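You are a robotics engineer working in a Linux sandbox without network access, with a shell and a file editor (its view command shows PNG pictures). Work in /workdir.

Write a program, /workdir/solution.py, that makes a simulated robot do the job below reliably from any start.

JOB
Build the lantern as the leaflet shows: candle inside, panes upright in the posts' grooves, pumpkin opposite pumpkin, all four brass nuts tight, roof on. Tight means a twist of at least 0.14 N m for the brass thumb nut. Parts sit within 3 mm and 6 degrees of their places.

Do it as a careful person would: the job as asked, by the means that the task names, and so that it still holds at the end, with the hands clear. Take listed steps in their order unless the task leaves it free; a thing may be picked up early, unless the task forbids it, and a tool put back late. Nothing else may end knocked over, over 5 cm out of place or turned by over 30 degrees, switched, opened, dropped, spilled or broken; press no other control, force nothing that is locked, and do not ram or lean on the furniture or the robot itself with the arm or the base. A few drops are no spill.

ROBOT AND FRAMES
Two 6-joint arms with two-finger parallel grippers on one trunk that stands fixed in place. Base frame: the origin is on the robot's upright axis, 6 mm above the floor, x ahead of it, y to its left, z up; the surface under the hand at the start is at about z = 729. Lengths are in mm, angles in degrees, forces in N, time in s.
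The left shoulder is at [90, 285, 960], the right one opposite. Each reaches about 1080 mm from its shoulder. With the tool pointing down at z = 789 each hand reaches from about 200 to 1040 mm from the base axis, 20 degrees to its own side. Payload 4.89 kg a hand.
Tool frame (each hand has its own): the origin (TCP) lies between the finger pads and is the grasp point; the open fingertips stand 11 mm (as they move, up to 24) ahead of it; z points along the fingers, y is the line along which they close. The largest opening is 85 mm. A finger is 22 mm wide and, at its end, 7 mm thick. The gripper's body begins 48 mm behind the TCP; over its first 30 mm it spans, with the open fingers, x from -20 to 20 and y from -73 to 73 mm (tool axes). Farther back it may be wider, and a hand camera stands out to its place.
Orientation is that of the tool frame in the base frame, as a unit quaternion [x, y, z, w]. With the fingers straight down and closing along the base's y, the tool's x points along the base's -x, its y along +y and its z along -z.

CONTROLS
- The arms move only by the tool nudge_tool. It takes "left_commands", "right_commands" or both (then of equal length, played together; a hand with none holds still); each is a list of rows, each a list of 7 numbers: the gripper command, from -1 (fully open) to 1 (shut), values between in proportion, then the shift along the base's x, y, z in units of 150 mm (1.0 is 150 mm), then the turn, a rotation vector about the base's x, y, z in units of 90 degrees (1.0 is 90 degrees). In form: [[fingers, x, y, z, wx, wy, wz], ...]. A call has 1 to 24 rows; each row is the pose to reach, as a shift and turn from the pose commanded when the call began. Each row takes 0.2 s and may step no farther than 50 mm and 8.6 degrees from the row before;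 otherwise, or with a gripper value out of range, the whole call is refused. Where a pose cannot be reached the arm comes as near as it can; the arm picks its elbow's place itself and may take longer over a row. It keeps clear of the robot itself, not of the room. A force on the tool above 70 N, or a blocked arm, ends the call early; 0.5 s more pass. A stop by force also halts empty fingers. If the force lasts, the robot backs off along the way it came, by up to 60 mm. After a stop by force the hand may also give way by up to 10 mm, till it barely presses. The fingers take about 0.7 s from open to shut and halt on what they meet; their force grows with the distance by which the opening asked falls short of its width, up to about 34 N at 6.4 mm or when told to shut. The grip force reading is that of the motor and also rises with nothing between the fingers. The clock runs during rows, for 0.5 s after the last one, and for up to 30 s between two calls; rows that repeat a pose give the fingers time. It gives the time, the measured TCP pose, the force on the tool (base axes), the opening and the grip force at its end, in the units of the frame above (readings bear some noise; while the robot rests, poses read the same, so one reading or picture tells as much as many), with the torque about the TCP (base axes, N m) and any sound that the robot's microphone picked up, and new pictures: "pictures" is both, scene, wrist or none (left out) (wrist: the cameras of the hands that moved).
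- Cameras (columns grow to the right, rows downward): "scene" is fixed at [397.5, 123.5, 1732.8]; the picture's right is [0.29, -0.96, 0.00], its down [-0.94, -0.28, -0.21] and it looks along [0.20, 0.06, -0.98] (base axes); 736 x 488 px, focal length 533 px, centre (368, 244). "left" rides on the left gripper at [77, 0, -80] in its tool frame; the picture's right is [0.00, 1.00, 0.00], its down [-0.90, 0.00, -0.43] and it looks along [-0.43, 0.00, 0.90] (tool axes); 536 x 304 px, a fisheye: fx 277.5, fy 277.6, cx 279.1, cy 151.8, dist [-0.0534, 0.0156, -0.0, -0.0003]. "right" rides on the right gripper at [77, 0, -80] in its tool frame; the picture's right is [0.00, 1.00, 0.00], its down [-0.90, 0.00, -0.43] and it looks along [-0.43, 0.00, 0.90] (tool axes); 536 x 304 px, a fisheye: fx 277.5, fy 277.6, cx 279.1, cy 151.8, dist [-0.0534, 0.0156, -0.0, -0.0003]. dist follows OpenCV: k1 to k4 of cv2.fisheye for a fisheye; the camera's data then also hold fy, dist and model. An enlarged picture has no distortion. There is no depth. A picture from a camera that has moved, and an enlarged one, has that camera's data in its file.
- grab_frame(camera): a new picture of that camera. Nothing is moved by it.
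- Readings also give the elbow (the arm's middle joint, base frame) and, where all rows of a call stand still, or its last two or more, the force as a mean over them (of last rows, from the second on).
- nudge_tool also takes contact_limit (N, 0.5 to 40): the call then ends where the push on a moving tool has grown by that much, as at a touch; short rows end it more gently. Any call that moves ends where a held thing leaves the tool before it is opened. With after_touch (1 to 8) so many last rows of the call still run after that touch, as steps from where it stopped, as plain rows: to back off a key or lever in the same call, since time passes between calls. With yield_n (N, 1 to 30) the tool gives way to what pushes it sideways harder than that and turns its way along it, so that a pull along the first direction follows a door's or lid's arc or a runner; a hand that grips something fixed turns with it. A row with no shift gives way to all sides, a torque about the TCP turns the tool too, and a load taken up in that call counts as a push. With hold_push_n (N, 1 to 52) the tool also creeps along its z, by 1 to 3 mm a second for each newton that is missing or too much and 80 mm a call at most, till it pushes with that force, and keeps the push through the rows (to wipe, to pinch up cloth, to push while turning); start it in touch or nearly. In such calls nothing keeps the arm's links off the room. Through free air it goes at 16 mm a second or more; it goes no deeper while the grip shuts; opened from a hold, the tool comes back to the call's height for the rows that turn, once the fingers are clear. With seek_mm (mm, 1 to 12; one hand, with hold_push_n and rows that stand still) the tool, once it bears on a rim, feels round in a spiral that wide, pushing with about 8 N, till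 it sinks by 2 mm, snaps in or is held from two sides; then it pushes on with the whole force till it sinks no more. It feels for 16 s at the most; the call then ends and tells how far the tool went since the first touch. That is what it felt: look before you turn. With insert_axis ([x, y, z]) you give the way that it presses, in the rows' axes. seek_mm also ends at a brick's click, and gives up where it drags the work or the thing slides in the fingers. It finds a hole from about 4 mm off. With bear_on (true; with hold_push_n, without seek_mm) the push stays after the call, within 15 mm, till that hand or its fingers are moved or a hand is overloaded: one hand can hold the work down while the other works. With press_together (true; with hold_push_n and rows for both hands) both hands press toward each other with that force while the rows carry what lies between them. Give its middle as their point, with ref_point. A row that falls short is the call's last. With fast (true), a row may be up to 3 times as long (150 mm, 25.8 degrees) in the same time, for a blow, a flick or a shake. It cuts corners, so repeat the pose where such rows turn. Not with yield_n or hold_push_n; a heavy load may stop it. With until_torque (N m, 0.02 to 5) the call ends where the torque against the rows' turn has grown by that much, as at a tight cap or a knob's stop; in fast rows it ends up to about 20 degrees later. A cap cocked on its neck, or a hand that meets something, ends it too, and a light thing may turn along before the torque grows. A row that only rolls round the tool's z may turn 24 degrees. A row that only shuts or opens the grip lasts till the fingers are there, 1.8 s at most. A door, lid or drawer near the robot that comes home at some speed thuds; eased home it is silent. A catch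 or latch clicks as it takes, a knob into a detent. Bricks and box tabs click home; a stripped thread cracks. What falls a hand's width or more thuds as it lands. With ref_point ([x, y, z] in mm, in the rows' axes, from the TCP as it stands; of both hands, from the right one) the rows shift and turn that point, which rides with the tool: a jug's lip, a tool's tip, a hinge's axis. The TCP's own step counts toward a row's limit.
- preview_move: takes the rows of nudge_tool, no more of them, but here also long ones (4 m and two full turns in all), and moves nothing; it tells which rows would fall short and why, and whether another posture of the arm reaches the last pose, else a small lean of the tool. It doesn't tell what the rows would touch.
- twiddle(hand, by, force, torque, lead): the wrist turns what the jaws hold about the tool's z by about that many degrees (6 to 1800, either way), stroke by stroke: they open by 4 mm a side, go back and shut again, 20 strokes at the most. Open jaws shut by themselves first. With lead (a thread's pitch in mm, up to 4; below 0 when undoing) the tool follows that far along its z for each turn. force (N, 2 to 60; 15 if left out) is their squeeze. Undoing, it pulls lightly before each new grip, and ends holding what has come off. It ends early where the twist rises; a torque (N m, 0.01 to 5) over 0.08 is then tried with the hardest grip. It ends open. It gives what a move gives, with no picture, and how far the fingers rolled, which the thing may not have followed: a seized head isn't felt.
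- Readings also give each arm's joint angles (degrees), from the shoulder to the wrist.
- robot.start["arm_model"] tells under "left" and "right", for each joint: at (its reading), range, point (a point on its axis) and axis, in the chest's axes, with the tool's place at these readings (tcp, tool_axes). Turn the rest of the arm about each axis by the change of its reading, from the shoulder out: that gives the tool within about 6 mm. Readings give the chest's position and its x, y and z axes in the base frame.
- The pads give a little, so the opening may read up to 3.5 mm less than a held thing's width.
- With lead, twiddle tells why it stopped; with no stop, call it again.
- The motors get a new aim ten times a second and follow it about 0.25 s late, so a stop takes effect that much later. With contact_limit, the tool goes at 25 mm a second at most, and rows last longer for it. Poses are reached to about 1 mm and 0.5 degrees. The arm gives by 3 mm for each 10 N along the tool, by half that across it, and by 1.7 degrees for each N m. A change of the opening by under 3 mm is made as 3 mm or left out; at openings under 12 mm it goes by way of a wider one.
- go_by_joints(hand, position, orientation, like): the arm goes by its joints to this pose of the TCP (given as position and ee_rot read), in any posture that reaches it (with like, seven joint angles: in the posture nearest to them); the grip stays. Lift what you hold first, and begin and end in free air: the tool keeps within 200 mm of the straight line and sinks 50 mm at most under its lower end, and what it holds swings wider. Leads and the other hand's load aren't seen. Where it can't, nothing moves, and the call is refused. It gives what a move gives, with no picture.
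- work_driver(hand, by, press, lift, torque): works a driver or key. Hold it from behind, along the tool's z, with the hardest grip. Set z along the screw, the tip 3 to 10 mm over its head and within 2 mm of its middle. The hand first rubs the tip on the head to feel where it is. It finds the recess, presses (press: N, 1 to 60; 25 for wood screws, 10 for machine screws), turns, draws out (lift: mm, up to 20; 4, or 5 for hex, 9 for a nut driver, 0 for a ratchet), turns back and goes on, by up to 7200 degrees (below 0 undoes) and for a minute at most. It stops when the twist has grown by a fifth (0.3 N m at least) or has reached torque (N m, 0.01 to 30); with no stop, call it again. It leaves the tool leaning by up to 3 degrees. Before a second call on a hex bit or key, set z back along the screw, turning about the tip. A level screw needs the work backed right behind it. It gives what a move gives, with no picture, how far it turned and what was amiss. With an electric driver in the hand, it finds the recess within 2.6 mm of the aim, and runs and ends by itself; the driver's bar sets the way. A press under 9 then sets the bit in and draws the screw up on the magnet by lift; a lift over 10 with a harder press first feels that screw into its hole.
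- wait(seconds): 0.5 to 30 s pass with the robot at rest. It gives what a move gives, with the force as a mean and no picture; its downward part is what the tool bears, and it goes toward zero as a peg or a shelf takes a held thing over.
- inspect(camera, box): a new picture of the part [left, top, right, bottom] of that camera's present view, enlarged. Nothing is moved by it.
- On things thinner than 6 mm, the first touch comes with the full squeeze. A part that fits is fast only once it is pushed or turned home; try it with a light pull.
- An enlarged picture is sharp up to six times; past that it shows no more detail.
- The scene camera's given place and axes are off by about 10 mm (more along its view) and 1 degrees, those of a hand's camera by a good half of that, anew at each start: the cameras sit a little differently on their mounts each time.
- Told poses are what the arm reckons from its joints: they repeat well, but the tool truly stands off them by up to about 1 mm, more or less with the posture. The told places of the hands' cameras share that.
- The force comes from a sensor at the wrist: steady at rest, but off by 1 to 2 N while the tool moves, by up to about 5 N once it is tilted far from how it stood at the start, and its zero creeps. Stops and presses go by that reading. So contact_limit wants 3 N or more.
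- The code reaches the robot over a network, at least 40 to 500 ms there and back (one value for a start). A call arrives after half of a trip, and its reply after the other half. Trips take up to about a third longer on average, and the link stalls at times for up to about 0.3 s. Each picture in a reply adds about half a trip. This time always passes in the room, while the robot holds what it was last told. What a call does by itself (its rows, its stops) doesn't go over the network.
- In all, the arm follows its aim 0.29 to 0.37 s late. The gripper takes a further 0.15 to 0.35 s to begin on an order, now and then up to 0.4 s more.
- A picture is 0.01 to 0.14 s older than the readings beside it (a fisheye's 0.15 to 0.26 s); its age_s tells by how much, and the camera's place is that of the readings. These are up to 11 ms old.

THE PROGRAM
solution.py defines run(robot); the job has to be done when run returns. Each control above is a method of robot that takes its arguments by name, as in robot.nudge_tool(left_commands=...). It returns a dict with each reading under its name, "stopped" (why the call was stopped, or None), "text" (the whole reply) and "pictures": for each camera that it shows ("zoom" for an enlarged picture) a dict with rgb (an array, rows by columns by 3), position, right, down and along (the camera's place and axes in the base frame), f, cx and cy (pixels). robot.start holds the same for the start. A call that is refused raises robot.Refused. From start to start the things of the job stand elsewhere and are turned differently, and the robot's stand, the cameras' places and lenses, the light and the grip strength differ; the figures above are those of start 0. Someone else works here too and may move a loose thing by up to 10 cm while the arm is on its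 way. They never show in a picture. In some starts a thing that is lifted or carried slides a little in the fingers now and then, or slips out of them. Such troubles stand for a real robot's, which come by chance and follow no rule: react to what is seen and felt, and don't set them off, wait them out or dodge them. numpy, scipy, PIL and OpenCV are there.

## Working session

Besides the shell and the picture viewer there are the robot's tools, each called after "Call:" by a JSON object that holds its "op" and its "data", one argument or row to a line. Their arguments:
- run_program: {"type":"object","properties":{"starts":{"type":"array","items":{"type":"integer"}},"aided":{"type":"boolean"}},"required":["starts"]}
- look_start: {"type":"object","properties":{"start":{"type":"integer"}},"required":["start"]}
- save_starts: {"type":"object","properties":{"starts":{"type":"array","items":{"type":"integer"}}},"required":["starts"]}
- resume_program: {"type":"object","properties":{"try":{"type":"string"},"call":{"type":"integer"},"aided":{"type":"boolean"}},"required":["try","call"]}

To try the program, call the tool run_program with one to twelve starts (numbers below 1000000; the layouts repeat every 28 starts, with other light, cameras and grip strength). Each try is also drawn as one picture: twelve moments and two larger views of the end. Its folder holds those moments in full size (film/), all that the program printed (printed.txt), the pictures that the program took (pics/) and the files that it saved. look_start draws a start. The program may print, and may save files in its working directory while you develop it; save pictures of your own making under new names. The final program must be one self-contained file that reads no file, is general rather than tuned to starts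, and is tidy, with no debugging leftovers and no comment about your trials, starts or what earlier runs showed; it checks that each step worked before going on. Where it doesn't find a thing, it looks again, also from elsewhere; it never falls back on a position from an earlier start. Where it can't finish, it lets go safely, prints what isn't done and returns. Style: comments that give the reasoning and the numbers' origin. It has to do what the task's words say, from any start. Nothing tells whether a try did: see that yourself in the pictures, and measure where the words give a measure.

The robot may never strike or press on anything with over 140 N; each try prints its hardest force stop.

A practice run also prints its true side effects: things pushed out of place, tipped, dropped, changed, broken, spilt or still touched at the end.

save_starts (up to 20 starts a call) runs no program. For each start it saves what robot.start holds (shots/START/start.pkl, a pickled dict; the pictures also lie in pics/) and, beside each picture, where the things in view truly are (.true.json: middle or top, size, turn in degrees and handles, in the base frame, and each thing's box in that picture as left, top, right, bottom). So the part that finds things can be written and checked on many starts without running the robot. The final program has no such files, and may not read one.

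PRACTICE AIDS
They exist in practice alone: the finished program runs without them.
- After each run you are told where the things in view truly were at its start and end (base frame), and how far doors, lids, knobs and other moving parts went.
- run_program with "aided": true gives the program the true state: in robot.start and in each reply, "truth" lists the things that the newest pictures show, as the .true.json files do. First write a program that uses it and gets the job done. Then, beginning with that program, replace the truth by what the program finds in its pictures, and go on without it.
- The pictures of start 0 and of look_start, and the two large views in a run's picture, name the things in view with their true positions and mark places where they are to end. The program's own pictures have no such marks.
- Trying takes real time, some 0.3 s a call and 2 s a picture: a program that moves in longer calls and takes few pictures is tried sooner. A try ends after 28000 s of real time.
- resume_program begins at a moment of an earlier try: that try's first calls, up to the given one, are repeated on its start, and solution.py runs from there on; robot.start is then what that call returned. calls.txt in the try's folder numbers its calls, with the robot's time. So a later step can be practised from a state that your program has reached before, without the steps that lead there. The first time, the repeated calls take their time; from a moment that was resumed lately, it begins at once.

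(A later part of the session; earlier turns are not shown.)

```bash
cd /workdir && cat src/40_job.py | sed -n 1,460p
```

```text
# ---------------------------------------------------------------- the job

# Heights over the table.
SWEEP = 285.0   # the TCP for wide pictures; the leaflet leans back out of its way
LOOK = 220.0    # the TCP for a first close picture
CRUISE = 180.0  # the TCP of an empty hand: its tips clear the finished lantern
CARRY = 155.0   # the foot of a part that is carried over things: 20 over the nuts
LOW = 45.0      # that of one that is carried between them: 20 over the rack, and a little more
# Places on the table are reckoned from the middle of the leaflet's foot.
SWEEP_ROWS = (-380.0, -220.0, -60.0)  # each picture shows some 300 mm of the table's depth
SWEEP_WIDTH = 540.0
NEXT_TABLE = -410.0  # about there, within 80 mm, begins someone else's kit

MAX_LEAN = 56.0  # any more, and the wrist comes down to the table


class Hunch:
    """Odds on how far beside its measured place an opening truly is, as the tries tell them."""

    PLAY = 0.55
    OFFSETS = np.moveaxis(np.mgrid[-30:31, -30:31], 0, -1) / 10

    def __init__(self, middle, doubt):
        self.odds = (1 + (norm(self.OFFSETS - middle, axis=2) / doubt) ** 2 / 3) ** -3

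    def caught_at(self, offset):
        self.odds *= 1 - 0.9 * np.exp(-(norm(self.OFFSETS - offset, axis=2) / self.PLAY) ** 4)

    def dragged_at(self, offset, drag):
        """Where a part pulls the lantern along, its play has run out: the opening lies back from there."""
        self.odds *= 1.1 - np.tanh(4 * (self.OFFSETS - offset) @ drag)

    def best_try(self):
        chances = ndimage.gaussian_filter(self.odds, 4.0)  # the play and the arm's scatter together
        return self.OFFSETS.reshape(-1, 2)[chances.argmax()]


class Job:
    def __init__(self, robot):
        self.table = 735.0   # roughly its stated height, till the camera has measured it
        # The robot may stand side-on to the table, which the scene camera looks at. Then only
        # the nearer arm works; else the left one builds, and the right one hands things over.
        scene = robot.start["pictures"]["scene"]
        spot = scene["position"] + np.array(scene["along"]) * (self.table - scene["position"][2]) / scene["along"][2]
        facing = turn(z=-90 * np.sign(spot[1]) * (abs(spot[1]) > 2 * spot[0]))
        self.walls = [turn(z=90) @ pose(490), pose(185)]  # from the leaflet; on the near side, till they are seen
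        self.corner = Thing(corner_shape(self.walls), pose())
        left, right = (Hand(robot, side, facing, self.corner) for side in ("left", "right"))
        self.hands = [hand for hand in (left, right) if hand.shoulder[0] > 0]
        self.builder, self.hand = self.hands[0], self.hands[-1]
        self.robot, self.left, self.right = robot, left, right  # DEV
        # Till the leaflet is seen, it is taken to stand between the hands, short of their full stretch.
        between = max(left.tool[1, 3] - SWEEP_WIDTH / 2, right.tool[1, 3] + 180)
        self.corner.place = pose(max(800, apply(facing, spot)[0]), between, self.table)
        self.lantern = Thing(BASE, pose())  # the base with all that is built on it
        self.built = [(BASE, pose())]       # each shape with its seat
        self.chart = None    # the last sweep
        self.loose = []      # what it suggests is on the table, likeliest first
        self.rack = None     # of the panes
        self.foreign = np.zeros((0, 3))  # points on the nearest things of that other kit
        self.tried = []      # the hand's places for grasps that came to nothing
        self.grains = []     # on the tops of the posts that were seen standing
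        self.open_seats = {shape: list(seats) for shape, seats in STEPS.items()}
        self.setbacks = 0    # since the last part went in
        self.faults = []

    # -- getting about

    def over(self, place, height):
        return raised(place, self.table + height - place[2, 3])

    def aloft(self, thing):
        """The thing's place, raised to the height at which it is carried."""
        return raised(thing.place, self.table + CARRY - thing.corners[:, 2].min())

    def from_leaflet(self, points):
        return apply(inv(self.corner.place), points)

    def travel(self, place, rest=1):
        """Up, across and down; parts may lie beside the leaflet, so the way leads round its front."""
        hand = self.hand
        ends = [self.over(end, max(CRUISE, end[2, 3] - self.table)) for end in (hand.aim, place)]
        backward = -self.corner.place[:2, 0]
        detour = [pose(*backward * max(0, self.from_leaflet(end[:3, 3])[0] + 20)) @ end for end in ends]
        hand.go(ends[0], *detour, ends[1], place, step=30 if hand.load else ROW_MM, rest=rest)

    def park(self):
        """Out to the hand's own side, where the other arm can pass."""
        aside = 30 if self.hand is self.builder else -180
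        self.travel(self.over(tool_pose(self.hand.shoulder + [300, aside, 0], 0), SWEEP + 80), rest=0)

    def use(self, hand):
        if hand is not self.hand:
            self.park()
            self.hand = hand

    def hand_for(self, point):
        """The hand that reaches straight down there, else the nearer one, which will have to lean."""
        for hand in self.hands:
            if hand.reaches(self.over(tool_pose(point, 0), LOOK)):
                return hand
        return min(self.hands, key=lambda hand: hand.stretch(point))

    def parts(self):
        return [Thing(shape, self.lantern.place @ seat) for shape, seat in self.built]

    def around(self, thing, radius=250):
        """What may hide it or be in the way; a false hint in its very place does neither."""
        return [other for other in self.loose + self.parts()
                if other is not thing and norm(other.middle - thing.middle) < radius
                and other.distance(thing.middle) > 0 and thing.distance(other.middle) > 0]

    # -- finding things

    def station(self, point, yaw=0):
        """The hand's place for a picture from there. Where no hand gets, it leans out with its camera ahead."""
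        hand, heading = self.hand, self.hand.heading(point)
        if any(other.stretch(point) < Hand.STRAIGHT_DOWN + 50 for other in self.hands):
            return hand.nearest_station(tool_pose(point, max(yaw, heading - 155)))
        return hand.nearest_station(tool_pose(point, heading - 155, -35 * pose(yaw=heading)[:3, 1]))

    def sweep(self, attempt=0, screens=()):
        """Wide pictures from a grid over the table. Later attempts look from behind, or shift the grid."""
        hand, views = self.hand, []
        ahead, aside, yaw = [(0, 0, 0), (0, 0, -180), (-60, -120, 0)][attempt % 3]
        columns = np.linspace(SWEEP_WIDTH / 2, -SWEEP_WIDTH / 2, 4 + attempt % 2)
        for x in SWEEP_ROWS:
            for y in columns:
                self.travel(self.station(apply(self.corner.place, (x + ahead, y + aside, SWEEP)), yaw), rest=2)
                views.append(hand.wide_view())
            columns = columns[::-1]
        self.chart = TableMap(views, self.table, screens)

    def find_leaflet(self):
        score, place = best([(0.0, None), *self.chart.candidates(LEAFLET, pose(), [("print", 37), ("print", 101)],
                                                                 np.arange(-25, 26))])
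        self.note("leaflet", score, untwist(place))
        if score > 0.45:  # one column off, it would match by about 0.35
            self.corner.place = place
            self.find_walls()

    def find_walls(self):
        """A wall shades its own foot. The one behind the leaflet is looked for to the left of it."""
        def look(number, yaws, gaps, stretch):
            walls = [turn(z=yaw) @ pose(gap) for yaw in yaws for gap in gaps]
            line = np.outer(np.linspace(*stretch, 40), [0, 1, 0])
            shade, wall = best(zip(self.chart.shade([apply(self.corner.place @ wall, line) for wall in walls]), walls))
            self.note("wall", shade, norm(wall[:2, 3]), yaw_of(wall))
            if shade > 0.08:  # half of what a wall gives
                self.walls[number] = wall

        look(0, np.arange(80, 100, 0.5), range(450, 720, 2), (-100, 450))
        look(1, [yaw_of(self.walls[0]) - 90], range(170, 250, 2), (300, 450))
        self.corner.shape = corner_shape(self.walls)

    def credit(self, thing):
        """How far a hint may be trusted, from 0 to 1. The leaflet pictures all parts, and the
        rack looks like lying posts between its panes."""
        alike = [self.lantern] * (thing.shape is not BASE) + [self.rack] * (thing.shape is POST)
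        if self.corner.distance(thing.corners).min() < -14 or any(other and other.covers(thing) for other in alike):
            return 0.0
        astray = max(0, NEXT_TABLE - self.from_leaflet(thing.middle)[1])
        return (1.0 if thing.upright else 0.8) / (1 + astray / 60)

    def hints(self, shape):
        """Places where the last sweep shows the shape's colours, likeliest first."""
        found = [(score * self.credit(Thing(shape, place)), Thing(shape, place))
                 for rest, sections in RESTS[shape] if sections
                 for score, place in self.chart.candidates(shape, rest, sections, np.arange(0, 180, 7.5))]
        hints = []
        for score, thing in sorted(found, key=lambda entry: -entry[0]):
            if score > 0.1 and not any(thing.overlaps(other) for other in hints):
                hints.append(thing)
        return hints

    def strays(self, shape):
        """Hints for a part that has fallen onto the lantern or the rack."""
        known = self.parts() + [thing for thing in self.loose if thing.upright]
        found = [self.chart.surplus(shape.colour, site, known) for site in (self.lantern, self.rack) if site]
        self.note("  strays", *[x for share, point in found for x in (share, point)])
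        return [Thing(shape, pose(*point - shape.middle)) for share, point in found if share > 0.3]

    def take_stock(self):
        self.loose = self.hints(RACK)[:1]
        self.rack = next(iter(self.loose), None)
        for shape, seats in self.open_seats.items():
            self.loose += self.hints(shape)[:len(seats) - (self.hand.load is shape)]
        points = self.chart.filled()
        own = [norm((points - thing.middle)[:, :2], axis=1) < thing.radius + 15
               for thing in (*self.loose, self.lantern)]
        self.foreign = points[~np.any(own, axis=0) & (abs(self.from_leaflet(points)[:, 1] - NEXT_TABLE + 50) < 120)]

    def survey(self, attempt=0):
        self.use(self.builder)
        self.sweep(attempt, screens=self.parts()[1:])
        self.take_stock()

    def look_at(self, thing, offset=(-40, 0, 0)):
        x, y, _ = thing.middle + offset
        self.travel(self.station(np.array([x, y, self.table + (SWEEP if self.hand.load else LOOK)])))

    def find_lantern(self):
        """Of its four quarter turns, which look alike, the one nearest to its last is taken."""
        shape, yaw = self.lantern.shape, yaw_of(self.lantern.place)
        doubt = ON_TABLE if self.hand.calibrated else (8, 8, 15, 1, 1, 5)
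        for attempt in range(3):
            self.sweep(attempt)
            self.find_leaflet()
            for hint in self.hints(BASE)[:4]:
                thing = Thing(shape, pose(*hint.place[:3, 3], yaw))
                self.look_at(thing)
                view = self.hand.close_view(thing.corners, 30)
                heights = (0,) if self.hand.calibrated else (-14, 0, 14)
                quality, place = best(recognise(view, Thing(shape, raised(thing.place, height)), 28,
                                                all_turns(shape), doubt, view.held) for height in heights)
                self.note("lantern?", quality, untwist(place))
                if quality > (0.55 if shape is BASE else 0.45):
                    self.lantern.place = tilted_like(pose(), place)
                    return
        raise Setback("the lantern's base is not to be seen")

    def calibrate(self, thing):
        """Finds how the camera sits on the hand, from pictures of one thing taken from all round.

        Turning the hand tells the camera's sideways place, leaning it the camera's height, and
        changing the distance and stepping aside tell its direction.
        """
        hand, views, places = self.hand, [], []
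        stations = [(280, 0, 0, 0), (250, -70, 0, 0), (300, -130, 0, 0), (330, -60, 25, 0), (300, 0, 0, 120),
                    (420, 0, 0, 0), (300, 0, -15, 0), (330, 0, 30, 0), (300, 0, 0, -120), (330, 60, 25, 0),
                    (300, 130, 0, 0), (250, 70, 0, 0), (220, 0, 0, 0)]
        for distance, yaw, lean, aside in stations:
            tool = turn(z=yaw) @ turn(y=-lean) @ FINGERS_DOWN
            tool[:3, 3] = thing.place[:3, 3] + BASE.middle - apply(tool @ hand.mount, [-aside, 0, distance])
            if not hand.reaches(tool, spare=15):
                continue
            hand.go(tool, rest=2)
            view = hand.close_view(thing.corners, 20)
            quality, place = recognise(view, thing, 20, [0], (8, 8, 15, 1, 1, 0.5))
            if quality > 0.5:
                views.append(View(view.picture, hand))  # without its bulky edge maps
                places.append(place)
                thing.place = tilted_like(thing.place, place)
        if len(views) < 6:
            raise Setback(f"the {thing.shape.name} was lost from sight while the camera was calibrated")
        hand.mount_error, thing.place = solve_mount(views, places, thing)
        hand.calibrated = True
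        self.note("calibrated", len(views), untwist(hand.mount_error), untwist(thing.place))

    def prepare(self):
        self.use(self.builder)
        self.find_lantern()
        self.calibrate(self.lantern)
        self.table = self.lantern.place[2, 3]
        self.sweep()
        self.find_leaflet()
        self.take_stock()
        if not self.prepared():
            self.loose.append(self.lantern)
            self.fetch(self.lantern)
            self.lantern = self.loose[0]
            self.survey()

    def prepared(self):
        """Whether the parts are seen, and the base is so near that the hand comes straight down on every rod."""
        return self.loose and self.builder.stretch(self.lantern.middle) < Hand.STRAIGHT_DOWN - 60

    def confirm(self, thing):
        """Looks closely whether a hint is that part, and measures where and how it rests."""
        self.use(self.hand_for(thing.middle))
        hand, shape, blockers = self.hand, thing.shape, self.around(thing)
        span, doubt = (14, ON_TABLE) if hand.calibrated else (26, (8, 8, 15, 1, 1, 5))
        self.look_at(thing)
        views = [hand.close_view(thing.corners, span + 6)]
        quality, place = best(fit_rests(views[0], thing, self.table, span, doubt, blockers))
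        share = colour_share(views, Thing(shape, place), blockers)
        self.note(shape.name + "?", quality, share, untwist(place), tilt_of(place))
        if not hand.calibrated:
            if quality < 0.5 or share < 0.35:
                return False
            thing.place = place
            self.calibrate(thing)
            return self.confirm(thing)
        # One picture won't do for a doubtful fit, nor tell the ends of a fallen nut apart.
        doubtful = quality < 0.72 or share < 0.35
        if doubtful or self.setbacks > 1 or (shape is NUT and tilt_of(place) > 3):
            if views[0].coloured(shape.colour).mean() < 0.015:  # a part fills 3 % of the picture at least
                return False
            for offset in ((-20, 110, 0), (80, 0, 0), (-20, -110, 0)):
                self.look_at(thing, offset)
                views.append(hand.close_view(thing.corners, 28))
            quality, place = fit_anyhow(views, thing, self.table, blockers)
            self.note("  anyhow", quality, untwist(place), tilt_of(place))
            if quality < (0.58 if doubtful else 0.5):
                return False
        thing.place = place
        if self.lantern.distance([thing.middle, *thing.skin]).min() < -5:  # that is one of the built parts
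            return False
        if shape in (POST, FRAME) and tilt_of(place) > 100:  # their edges are the same either way up
            thing.place = turned_over(thing)
        if shape is POST and thing.upright:
            thing.place = match_grooves(views[0], thing.place)
            self.grains.append(end_grain(views[0], thing.place))
        elif shape is POST and self.grains:  # it is to stand the way up that it did
            thing.place = max(thing.place, turned_over(thing), key=lambda way: self.top_likeness(way, blockers))
        if shape in PANES and not thing.upright:
            thing.place = match_motif(views, thing)
        return True

    def top_likeness(self, place, blockers):
        """Looks at one end of a fallen post, as squarely as can be, and compares it with the known tops."""
        hand, end, sights = self.hand, apply(place, POST_HEIGHT * UP), [(0.25, None)]
        for yaw in range(0, 360, 20):
            station = self.over(tool_pose(end, yaw) @ pose(x=150), LOOK)
            eye = (station @ hand.mount)[:3, 3]
            if hand.reaches(station, spare=20) and not any(other.hides([end - 5 * UP], eye)[0] for other in blockers):
                sights.append((place[:3, 2] @ (eye - end) / norm(eye - end), station))
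        _, station = best(sights)
        if station is None:
            self.note("  end unseen")
            return 0.6  # between like rings (about 0.9) and unlike ones (0.3), so the other end decides
        self.travel(station)
        view = hand.close_view([end])
        _, place = fit([view], Thing(POST, place), ARM_ERROR, blockers)
        self.note("  end", best(sights)[0], np.inner(self.grains, end_grain(view, match_grooves(view, place))))
        return np.inner(self.grains, end_grain(view, match_grooves(view, place))).max()

    def failures(self, thing):
        return sum(thing.distance(apply(place, 15 * UP)) < 10 for place in self.tried)

    def find(self, shape):
        def ease(thing):  # one close neighbour leaves a way to grip it, two may not
            gaps = sorted([norm(other.middle - thing.middle) for other in self.around(thing)] + [70, 70])
            return min(70, gaps[1]) + 50 * thing.upright - 60 * self.failures(thing)

        known = sorted((thing for thing in self.loose if thing.shape is shape), key=ease, reverse=True)
        guesses = known[:1]  # if that is gone, it may be in the way elsewhere, which calls for a new survey
        if self.setbacks:
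            guesses = self.strays(shape) + known + self.hints(shape)[len(known):][:min(self.setbacks, 4)]
        for thing in sorted(guesses, key=lambda guess: self.failures(guess) // 2):
            confirmed = self.confirm(thing)
            self.loose = [thing] * confirmed + [other for other in self.loose if other is not thing]
            if confirmed:
                return thing
        raise Setback(f"the {shape.name} is not where it was looked for")

    def measure_lantern(self, *newcomers):
        """It stands loose on the table, and gives way to every part that goes in."""
        view = self.hand.close_view(self.lantern.corners)
        blockers, doubt = [*self.loose, *view.held, *newcomers], (4, 4, 0.02, 0.005, 0.005, 3)
        for span, turns in ((4, [0]), (20, np.arange(-21, 22, 1.5))):
            quality, place = recognise(view, self.lantern, span, turns, doubt, blockers)
            self.note("  lantern", quality, untwist(inv(self.lantern.place) @ place)[[0, 1, 5]])
            if quality > 0.42:
                self.lantern.place = place
                return view
        return None

    # -- handling parts

    def awkwardness(self, place, grasp, obstacles):
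        """What speaks against a pose of the hand: a camera that is turned away from the robot,
        a lean, and little room: a gap of 4 mm counts 8, none at all 18."""
        hand, body = self.hand, Thing(gripper_shape(round(grasp.width)), place).corners
        if (180 - tilt_of(place) > MAX_LEAN or body[:, 2].min() < self.table - 0.7
                or not all(hand.reaches(raised(place, lift), opening=grasp.opening)
                           for lift in (0, self.table + CRUISE + 60 - place[2, 3]))):
            return np.inf
        yaw, *lean = hand.coordinates(place)[3:]
        return ((yaw / 90) ** 2 + (norm(lean) / 45) ** 2
                + max(0, 12 - hand.clearance(place, grasp.opening, obstacles)) ** 2 / 8)

    def best_way(self, grasp, targets, obstacles):
        """The awkwardness and the number of the target to which that grasp brings a part best."""
        return min(((self.awkwardness(target @ grasp.place, grasp, obstacles), number)
                    for number, target in enumerate(targets)), default=(np.inf, 0))

    def obstacles(self, thing=None):
        """Points on all things but that one."""
        others = self.around(thing, np.inf) if thing else [*self.loose, self.lantern]
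        return np.vstack([self.foreign, *(other.skin for other in others)])

    def free_spots(self, thing):
        """A few bare places, roomy and near the thing, that both this hand and the left one reach."""
        radius, taken = thing.radius, self.obstacles(thing)[::5, :2]
        rated, spots = [], []
        for spot, room in self.chart.bare_spots():
            x, y, _ = self.from_leaflet([*spot, 0])
            if room > radius and SWEEP_ROWS[0] - 40 < x < -radius - 60 and abs(y) < -NEXT_TABLE - 80:
                room = min(room, norm(taken - spot, axis=1).min(), radius + 90)
                rated.append((room - 0.05 * norm(spot - thing.middle[:2]), *spot))
        for _, *spot in sorted(rated, reverse=True):
            above = [tool_pose((*spot, self.table + height), 0) for height in (LOW, LOOK)]
            if (len(spots) < 4 and all(norm(np.subtract(spot, other)) > 80 for other in spots)
                    and all(self.builder.reaches(place, max(40, radius)) for place in above)
                    and all(self.hand.reaches(place, 20) for place in above)):
                spots.append(spot)
        return spots

    def stopovers(self, thing, tilts, spin):
        """Where a part may be set down with one of these tilts. It is laid flat only so that
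        the hand can come at it from its top end next time."""
        beds = [pose(*spot, self.table, yaw) for spot in self.free_spots(thing) for yaw in range(0, 360, 30)]
        if 90 in tilts:
            obstacles, next_time = self.obstacles(thing), tool_pose((30, 0, 30), 0, (0, 45, 0))
            beds = [bed for bed in beds if self.awkwardness(bed @ next_time, GRASPS[CANDLE][0], obstacles) < 3]
        return [bed @ tipped(thing.shape, tilt, spin) for tilt in tilts for bed in beds]

    def plan(self, thing):
        """The least awkward grasp, and the part's stopover if it cannot go straight to a seat.
        Where there is no room for a grasp, only the fingertips get at it."""
        shape, obstacles = thing.shape, self.obstacles(thing)
        fallen = None if thing.upright else FALLEN.get(shape)
        grasps, picking = GRASPS[shape] + (fallen.grasps(thing) if fallen else []), {}
        for grasp in grasps:
            place = thing.place @ grasp.place
            repeats = sum(abs(untwist(inv(earlier) @ place)).max() < 8 for earlier in self.tried)
            picking[grasp] = grasp.risk + 3 * repeats + self.awkwardness(place, grasp, obstacles)
        if fallen and min(picking.values()) + 5 * self.failures(thing) > 18:
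            return FINGERTIPS, None

        def best_pair(grasps, targets):
            least, pair = np.inf, (FINGERTIPS, None)
            for grasp in sorted(grasps, key=picking.get):
                if picking[grasp] < least - 0.5:
                    placing, number = self.best_way(grasp, targets, obstacles)
                    if picking[grasp] + placing < least:
                        least, pair = picking[grasp] + placing, (grasp, targets[number])
            return least, pair

        seats = [self.lantern.place @ way for _, way in self.ways_in(shape) if self.hand is self.builder]
        _, (grasp, _) = best_pair([grasp for grasp in grasps if grasp.straight], seats)
        least, choice = picking.get(grasp, np.inf), (grasp, None)
        # A stopover counts extra; the more so, the less it does to stand the part up.
        ways = [(4, fallen.stands), (14, [90]), (24, [tilt_of(thing.place)])] if fallen else [(4, [0])]
        for extra, tilts in ways:
            if extra < least:
                cost, pair = best_pair(grasps, self.stopovers(thing, tilts, fallen.spin(thing) if fallen else 0))
                if extra + cost < least:
                    least, choice = extra + cost, pair
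        self.note("  cost", least, *([self.hand.coordinates(place @ choice[0].place) for place in (thing.place, choice[1])] if choice[1] is not None else []))
        return choice

    def drag_out(self, thing):
        """Presses the shut fingers on a fallen part and draws it out of a place too tight for a grasp."""
        hand, obstacles, skin, ways = self.hand, self.obstacles(thing), thing.skin, []
        spots = thing.middle + 0.5 * (thing.corners[::1 + len(thing.corners) // 9] - thing.middle)
        for spot, yaw in itertools.product(spots, range(0, 360, 30)):
            top = skin[norm((skin - spot)[:, :2], axis=1) < 10, 2].max(initial=spot[2])
            place = tool_pose((*spot[:2], top + fingertip(0)), yaw)
            ways.append((-self.awkwardness(place, FINGERTIPS, obstacles), place))
        merit, place = best(ways)
        if np.isinf(merit):
            return
        hand.set_fingers(0)

        def room_after(shift):
            return min(30, self.room(shift @ place, Thing(thing.shape, shift @ thing.place), obstacles))

        pulls = [[pose(*distance * way) for distance in (10, 30, 60)] for way in polygon(1.0, 16)]
```

```bash
cd /workdir && cat src/40_job.py | sed -n 460,883p
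```

```text
        pulls = [[pose(*distance * way) for distance in (10, 30, 60)] for way in polygon(1.0, 16)]
        pull = max(pulls, key=lambda shifts: sum(map(room_after, shifts)))[-1]
        self.note("  drag", merit, hand.coordinates(place), pull[:2, 3])
        self.travel(self.over(place, CRUISE), rest=0)
        hand.feel(raised(place, -10))
        pressing = raised(hand.aim, -2.5)  # 8 N
        hand.play([pressing, pressing])
        hand.play(hand.path(pressing, pull @ pressing, step=3), contact_limit=3 * TOUCH)
        self.note("  dragged", hand.coordinates(hand.aim), hand.force)

    def draw_from(self, wall, thing):
        """Feels for a part that has rolled against a wall, pinches it by its near side and draws it away."""
        hand, spot = self.hand, pose(*thing.middle, yaw_of(wall))
        corners = apply(inv(spot), thing.corners)
        low, high = corners.min(axis=0), corners.max(axis=0)
        # A lean of 30 degrees just keeps the hand's body off the wall.
        grasp = Grasp(pose(), min(high[1] - low[1], 70), (0, (low[1] + high[1]) / 2, 0), -low[2] - 1.5, 0, -30)
        start, end, clear = (spot @ pose(x) @ grasp.place for x in (low[0] - 25, 2, -110))
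        hand.opening = grasp.opening
        if np.isfinite(self.awkwardness(start, grasp, self.obstacles(thing))):
            self.travel(self.over(start, CRUISE), rest=0)
            if not hand.feel(start):
                if hand.play(hand.path(start, end, step=1), contact_limit=TOUCH):
                    hand.go(pose(*-2 * spot[:2, 0]) @ hand.aim)
                self.note("  at wall", apply(inv(spot), (hand.tool @ inv(grasp.place))[:3, 3]), hand.force)
                hand.set_fingers(0)
                self.note("  pinched", hand.width, hand.force)
                hand.play(hand.path(hand.aim, raised(clear, 1), step=5), contact_limit=3 * TOUCH)
                self.note("  drawn", hand.width, hand.force, hand.reading["stopped"])

    def pick(self, thing, grasp):
        hand, shape = self.hand, thing.shape

        def short_by(distance):
            place = thing.place @ grasp.place
            return pose(*-distance * pad_axes(place)[:3, 1]) @ place

        def approach(place):
            if hand.feel(place):
                raise Setback(f"the hand touched something on its way to the {shape.name}")

        hand.opening = grasp.opening
        outlook = short_by(35 + max(-10, thing.corners[:, 2].max() - short_by(0)[2, 3]))
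        self.travel(self.over(outlook, max(CRUISE, outlook[2, 3] - self.table)), rest=0)
        approach(outlook)
        # Someone may have moved it meanwhile; from here it is also measured best.
        view = hand.close_view(thing.corners)
        quality, place = recognise(view, thing, 2, [0], ON_TABLE, self.around(thing))
        if quality < 0.5:
            quality, place = recognise(view, thing, 5, [0], LEANING, self.around(thing))
        change = untwist(inv(thing.place) @ place)
        self.note("  again", quality, change)
        thing.place = place if shape.period else place @ turn(z=-change[5])
        if quality < 0.5 or (shape.period and norm(change[3:]) > 10):
            raise Setback(f"the {shape.name} is not as it was seen")
        approach(short_by(3))
        hand.settle(short_by(0), np.zeros(3), tolerance=0.6)
        grip = inv(hand.tool) @ thing.place
        hand.set_fingers(0)
        self.note("  gripped", hand.width, untwist(grip @ grasp.place), hand.force)
        if abs(hand.width - grasp.width) > 2.5:
            raise Setback(f"the jaws read {hand.width} mm, which is not the {shape.name}")
        # The pads centre it and square it up between them.
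        hand.grip = twist(untwist(grip @ grasp.place) * [1, 0, 1, 0, 1, 0]) @ inv(grasp.place)
        hand.load, hand.grasp, hand.source = shape, grasp, thing.place
        self.loose.remove(thing)
        # A part that is held deep may slide down by more than the 20 mm that LOW allows for.
        depth = 2 * shape.middle[2] - apply(grasp.place, fingertip(grasp.width) * UP)[2]
        hand.go(raised(hand.aim, max(25, self.table + LOW + max(0, depth - 20) - thing.corners[:, 2].min())), step=10)

    def room(self, place, part, obstacles):
        """The least gap round the hand at that place and the part that it moves."""
        hand = self.hand
        if not all(hand.reaches(station, 5, hand.width) for station in (place, raised(place, CARRY))):
            return -np.inf
        return min(part.distance(obstacles).min(), self.corner.distance(part.corners).min(),
                   hand.clearance(place, hand.width, obstacles))

    def low_leg(self, start, spot, obstacles):
        """How far the hand gets toward that spot with its load, without rising."""
        hand, way = self.hand, 3 * [start]
        for place in hand.path(start, pose(*(spot - apply(start @ hand.grip, hand.load.middle))[:2]) @ start, step=20):
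            if self.room(place, Thing(hand.load, place @ hand.grip), obstacles) < 20:
                break
            way.append(place)
        return way[-3]  # 40 mm short of what hinders it, to leave room for picking it up

    def bring_near(self, goal):
        """Carries a part low as far as there is room, so that it cannot fall far or onto others."""
        hand, obstacles, ways = self.hand, self.obstacles(), []
        grid = itertools.product(np.linspace(SWEEP_ROWS[0], SWEEP_ROWS[-1], 4),
                                 np.linspace(-SWEEP_WIDTH / 2, SWEEP_WIDTH / 2, 6), [0])
        for spot in (goal, *apply(self.corner.place, list(grid))):
            bend = self.low_leg(hand.aim, spot, obstacles)
            end = self.low_leg(bend, goal, obstacles)
            length = norm((bend - hand.aim)[:2, 3]) + norm((end - bend)[:2, 3])
            remainder = norm((goal - apply(end @ hand.grip, hand.load.middle))[:2])
            ways.append((-LOW * length - CARRY * remainder, bend, end))
        self.note("  low", *[(place - hand.aim)[:2, 3] for place in best(ways)[1:]], (goal - hand.aim[:3, 3])[:2])
        hand.go(*best(ways)[1:], step=20)

    def lift(self, step):
        hand = self.hand
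        hand.go(self.aloft(Thing(hand.load, hand.aim @ hand.grip)) @ inv(hand.grip), step=step)

    def holds(self):
        return self.hand.load and self.hand.width > self.hand.grasp.width - 3

    def view_load(self):
        hand = self.hand
        if not self.holds():
            raise Setback(f"the {hand.load.name} has slipped out")
        return hand.close_view(apply(hand.tool @ hand.grip, hand.load.corners), 14)

    def measure_load(self):
        """Checks that the part is still held, and measures how.

        One picture tells depth only to about 2 mm, so the simplest account that fits is taken.
        """
        view = self.view_load()
        quality, place = fit_load(view, [(across, 0) for across in range(-2, 3)], AS_GRIPPED)
        quality, place = best([(quality + 0.05, place), fit_slide(view)])
        pads = pad_axes(view.tool)
        free, knocked = recognise(view, Thing(view.load, place), 10, np.arange(-15, 16, 1.5), KNOCKED, frame=pads)
        self.note("  load", untwist(inv(view.tool) @ place @ inv(view.grip)), quality, free, untwist(inv(place) @ knocked), self.hand.width)
        if free > quality and (quality < 0.5 or norm(untwist(inv(place) @ knocked)[3:]) > 1.5):
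            quality, place = free, knocked
        if quality < 0.45:
            raise Setback(f"the {view.load.name} has turned in the fingers")
        # The end near the camera rules these fits, but it is the foot that has to go in.
        quality, by_foot = fit([view], Thing(view.load.foot, place), FOOT_ASIDE, frame=pads)
        self.note("  foot", quality, view.tool[:3, :3].T @ (by_foot - place)[:3, 3])
        self.hand.grip = inv(view.tool) @ (by_foot if quality > 0.5 else place)

    def measure_slide(self):
        """A part that seems to stop short may only have slid down in the fingers."""
        view = self.view_load()
        (part,) = view.held
        quality, place = fit_slide(view, [self.lantern])
        slide = (part.place - place)[2, 3]
        self.note("  slide", quality, slide)
        if quality > 0.5 and abs(slide) > 0.9:  # any less is the scatter of a fit
            self.hand.grip = view.grip = inv(view.tool) @ raised(part.place, -slide)
        return view

    def follow_socket(self, view, target):
        """Where the socket under the held post is now: the post drags the base along by its rod."""
        seat, (base, *others) = inv(self.lantern.place) @ target, self.parts()
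        quality, place = recognise(view, base, 3, [0], (2, 2, 0.02, 0.005, 0.005, 0.5), view.held + others)
        self.note("  socket", quality, (place @ seat - target)[:2, 3])
        if quality > 0.5:
            self.lantern.place = place
        return self.lantern.place @ seat

    def carry(self, target):
        self.travel(self.aloft(Thing(self.hand.load, target)) @ inv(self.hand.grip))

    def lower(self, target, catches, doubt=0.5, tries=8):
        """Feels the held part straight down onto the target; tells whether it got there.

        Where it catches on an edge, it is lifted and tried a little to the side, since sliding it
        would drag the lantern along.
        """
        hand, offset = self.hand, np.zeros(2)

        def tool_at(height):
            return pose(*offset, height) @ target @ inv(hand.grip)

        def miss():
            return (hand.tool @ hand.grip - target)[:3, 3]

        hunch, lowest = Hunch(offset, doubt), max(catches)
        # Seats are felt within 1 mm of their height, so half way to the last edge is safe.
        start, seated = lowest + 4, np.clip(min(catches) / 2, 2, 8)
        while tries:
            hand.settle(tool_at(start), hand.grip[:3, 3])
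            heights = [start]
            while heights[-1] > -4:  # a stop takes 0.3 s, so it goes at 5 mm/s near every edge
                gap = min(heights[-1] - edge for edge in (*catches, 0) if heights[-1] - edge > -4)
                heights.append(heights[-1] - np.clip(gap - 4, 1, 25))
            hand.play([tool_at(height) for height in heights[1:]], contact_limit=TOUCH)
            if not self.holds():
                break
            view = self.measure_slide() if miss()[2] > seated else None
            height, drag = miss()[2], np.zeros(2)
            self.note("  lowered", offset, miss()[:2], height, untwist(inv(target) @ hand.tool @ hand.grip)[3:])
            if height <= seated:
                return height > -3.3  # else it has met nothing
            on_rim = hand.load is POST and height < 6 < max(catches)
            if on_rim:
                socket = self.follow_socket(view, target)
                target, drag = socket, (socket - target)[:2, 3]
            if height < lowest - 5:  # it has passed an edge, so this offset was about right
                hunch = Hunch((0, 0), 0.4) if on_rim else Hunch(miss()[:2], 0.6)
                lowest, tries = height, max(tries, 10)
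            hunch.caught_at(miss()[:2])
            hunch.dragged_at(miss()[:2], drag)
            offset, start, tries = hunch.best_try(), height + 2.5, tries - 1
            hand.go(raised(hand.aim, 4))
        return False

    def let_go(self):
        hand = self.hand
        hand.set_fingers(min(WIDE_OPEN, hand.width + 11) if hand.opening == 0 else hand.opening)
        hand.load = None
        hand.go(self.over(hand.aim, max(CRUISE + 20, hand.aim[2, 3] - self.table)), step=20)
        hand.opening = WIDE_OPEN

    def set_down(self, target):
        shape = self.hand.load
        self.carry(target)
        self.hand.source = target
        self.measure_load()
        self.lower(target, [RACK_TOP - RACK_FLOOR if shape in PANES else 5])
        self.loose.insert(0, Thing(shape, target))
        self.let_go()

    # -- building

    def opening_for(self, shape, seat, view):
        """Where a part has to go in: panes follow their two posts, nuts their rod."""
        target, parts, shifts = self.lantern.place @ seat, self.parts(), []
        posts = [part for part in parts if part.shape is POST and norm((part.middle - target[:3, 3])[:2]) < 50]
        for part in [Thing(TIP, target)] * (shape is NUT) + posts * (shape in PANES):
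            if shape is NUT:
                quality, place = fit([view], part, (1, 1, 0.02, 0.02, 0.02, 0.02), view.held)
            else:
                blockers = [other for other in parts if other is not part] + view.held
                quality, place = fit([view], part, (0.5, 0.5, 0.05, 0.4, 0.4, 1.5), blockers)
            shifts.append(apply(place - part.place, 2 * part.shape.middle)[:2].clip(-1.3, 1.3) * (quality > 0.5))
        self.note("  guides", *shifts)
        return pose(*np.mean(shifts, axis=0)) @ target if shifts else target

    def ways_in(self, shape):
        """Every open seat for that part, in each of the turns that it may have: (number, seat)."""
        seats = self.open_seats.get(shape, [])
        return [(number, way) for number, seat in enumerate(seats) for way in equivalents(shape, seat)]

    def insert(self):
        """Brings the held part to a seat. Gives the seat's number and place."""
        hand, shape = self.hand, self.hand.load
        ways, stop = self.ways_in(shape), THREAD_START * (shape is NUT)
        for doubt, tries in ((0.5, 6), (0.7, 8), (1.0, 12)):
            # They are rated 10 mm higher up, since the fingertips come equally close to any seat.
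            targets = [self.lantern.place @ raised(way, 10) for _, way in ways]
            cost, choice = self.best_way(hand.grasp, targets, self.obstacles())
            if not np.isfinite(cost):
                break
            seat = ways[choice][1]
            self.carry(self.lantern.place @ seat)
            self.measure_load()
            view = self.measure_lantern()
            if not view:
                self.find_lantern()
                self.take_stock()
                continue
            target = raised(self.opening_for(shape, seat, view), stop)
            # A part that slips out on its way in may well have fallen into place.
            if self.lower(target, np.subtract(CATCHES[shape], stop), doubt, tries) or not self.holds():
                return ways[choice]
            self.lift(step=10)
        raise Setback(f"the {shape.name} does not go in")

    def screw_down(self):
        """Runs the held nut down its rod and tightens it. Gives the twist that it got.

        The lantern would turn along before the nut is tight, so the hand presses it onto the
        table meanwhile: the arm's give makes 3 N of each mm.
        """
        hand, grasp = self.hand, self.hand.grasp
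        nut = (hand.tool @ hand.grip)[:3, 3]
        # A first turn about the nut's own axis catches the thread, however it sits in the fingers.
        hand.load = None
        hand.go(*[pose(*nut, -angle) @ pose(*-nut) @ hand.aim for angle in (20, 40, 60)])
        gap, heading = THREAD_START - PITCH / 6, hand.heading(nut)
        lowest = self.table + FRAME_TOP + grasp.place[2, 3] + 1
        slack, twists = [], [0.0, 0.0]
        felt = []  # DEV

        def tool_at(roll, press=0.0):
            return tool_pose((*nut[:2], lowest + max(gap, 0) - press), heading + roll)

        def rolled():
            return hand.coordinates(hand.aim)[3] - heading

        def roll_to(end, opening, press=0.0, step=ROLL_DEGREES, **options):
            hand.opening, start = opening, tool_at(rolled(), press)
            stroke = hand.path(start, tool_at(end, press), step_degrees=step)
            return hand.play([hand.aim, hand.aim, start, *stroke], **options)

        def wind_back(limit):
            """Goes back by whole flats of the nut, as near to that roll as they allow."""
            roll_to(limit - (limit - rolled()) % NUT.period, grasp.opening)
            slack.append(hand.torque[2])

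        for _ in range(12):  # 7 strokes would do
            wind_back(166)
            start = rolled()
            # Noise alone reaches 0.05 N m. A stop comes 0.3 s late, so the last strokes are slow.
            stopped = roll_to(-150, 0, 1.5, ROLL_DEGREES if gap > 1 else ROW_DEGREES, until_torque=0.1)
            gap -= PITCH * (start - rolled()) / 360
            self.note("  stroke", gap, bool(stopped), hand.torque[2], hand.force, hand.width)
            if abs(hand.width - grasp.width) > 2.5:
                raise Setback("the nut has come off its rod")
            # The stop has undone it a little. It is tightened in steps of about 0.06 N m; if the
            # pads slide over the corners twice before that is done, a quick swing takes it farther.
            for swing in (0, 0, 68, 68) if stopped else ():
                wind_back(20)
                for step in (swing, 7, 7, 7, 7, 7, 7):
                    roll_to(rolled() - step, 0, 3.5)
                    twists = sorted([*twists, hand.torque[2] - np.mean(slack[-6:])])
                    felt.append(hand.torque[2] - np.mean(slack[-6:]))  # DEV
                    if twists[-2] > 1.35 * TIGHT:  # the highest reading may be noise
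                        self.note("  twist", np.array(felt), hand.force, hand.width)
                        return twists[-2]
                self.note("  twist", np.array(felt), hand.force, hand.width); felt = []
                if twists[-1] < 0.7 * TIGHT:  # not on the frame yet
                    break
            if twists[-2] > 0.8 * TIGHT:
                break
        return twists[-2]

    def check(self, shape, seat):
        """Looks whether the part sits where it should."""
        for aside in (0, 80, -80):
            self.look_at(Thing(BASE, pose(y=aside) @ self.lantern.place))
            part = Thing(shape, self.lantern.place @ seat)
            if not self.measure_lantern(part):
                self.find_lantern()
            part.place = self.lantern.place @ seat
            view = self.hand.close_view(part.corners)
            turns = all_turns(shape) if shape is NUT else [0]
            quality, place = recognise(view, part, 1, turns, (0.7, 0.7, 0.3, 0.5, 0.5, 3), [self.lantern])
            share = colour_share([view], Thing(shape, place), [self.lantern])
            off = inv(part.place) @ place
            self.note("  sits", quality, share, untwist(off), self.hand.reading["clock"])
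            seated = norm(apply(off, shape.middle) - shape.middle) < 3 and tilt_of(off) < 6  # as the job asks
            if seated and quality > max(0.45, 0.8 - share):
                return
        raise Setback(f"the {shape.name} is not on its seat")

    def fetch(self, thing):
        """Puts a part on the lantern, or at least where it can be reached better."""
        grasp, stopover = self.plan(thing)
        self.tried.append(thing.place @ grasp.place)
        if grasp is FINGERTIPS:
            walls = [self.corner.place @ wall for wall in self.walls]
            nearness, wall = best((apply(inv(wall), thing.corners)[:, 0].max(), wall) for wall in walls)
            if nearness > -60:  # too near for a hand that points straight down
                self.draw_from(wall, thing)
            elif not thing.upright:
                self.drag_out(thing)
            raise Setback(f"the {thing.shape.name} could not be gripped where it was")
        self.pick(thing, grasp)
        if grasp.straight and not self.setbacks:  # else things may lie where the sweep does not tell
            self.bring_near((self.lantern.place if stopover is None else stopover)[:3, 3])
        self.lift(step=25)
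        if stopover is None:
            self.mount()
        else:
            self.set_down(stopover)
        self.tried.pop()

    def mount(self):
        shape = self.hand.load
        number, seat = self.insert()
        if shape is NUT and self.screw_down() < TIGHT:
            self.faults.append("a nut is not tight")
        self.let_go()
        self.check(shape, seat)
        del self.open_seats[shape][number]
        self.built.append((shape, seat))
        self.setbacks = 0
        self.lantern.shape = Shape("lantern", period=90)
        for part in self.built:
            self.lantern.shape.include(*part)

    def empty_hand(self):
        """A part that is still held goes back where it came from, by feel alone if need be."""
        hand = self.hand
        with contextlib.suppress(Setback):
            if self.holds():
                self.set_down(hand.source)
        if self.holds():
            hand.feel(self.over(hand.aim, 20))
        try:
            self.let_go()
        except Setback:  # the way straight up is barred
            hand.feel(hand.nearest_station(self.over(hand.aim, LOOK), least=0.2))

    def persist(self, task, done, attempts):
        """Works at a task till it is done. After a setback, anything may lie elsewhere."""
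        troubled = False
        for _ in range(attempts):
            try:
                if troubled:
                    self.empty_hand()
                    if self.builder.calibrated:
                        self.survey(self.setbacks - 1)
                troubled = False
                self.checkpoint()
                task()
            except Setback as setback:
                print(f"Setback: {setback}.")
                troubled = True
                self.setbacks += 1
            # An arm that knocks twice has met something that the pictures don't show, and would again.
            if done() or self.hand.knocks > 1:
                break
        return done()

    def build(self):
        going = self.persist(self.prepare, self.prepared, 3)
        for shape, seats in self.open_seats.items():
            going = going and self.persist(lambda: self.fetch(self.find(shape)), lambda: not seats, 10 + 4 * len(seats))
        for step in ([] if going else [self.empty_hand]) + [self.park]:
            with contextlib.suppress(Setback):
                step()
        self.faults += [f"{len(seats)} x {shape.name} not fitted" for shape, seats in self.open_seats.items() if seats]
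        print("Not done: " + ", ".join(self.faults) + "." if self.faults else "The lantern is built.")


def run(robot):
    Job(robot).build()
```

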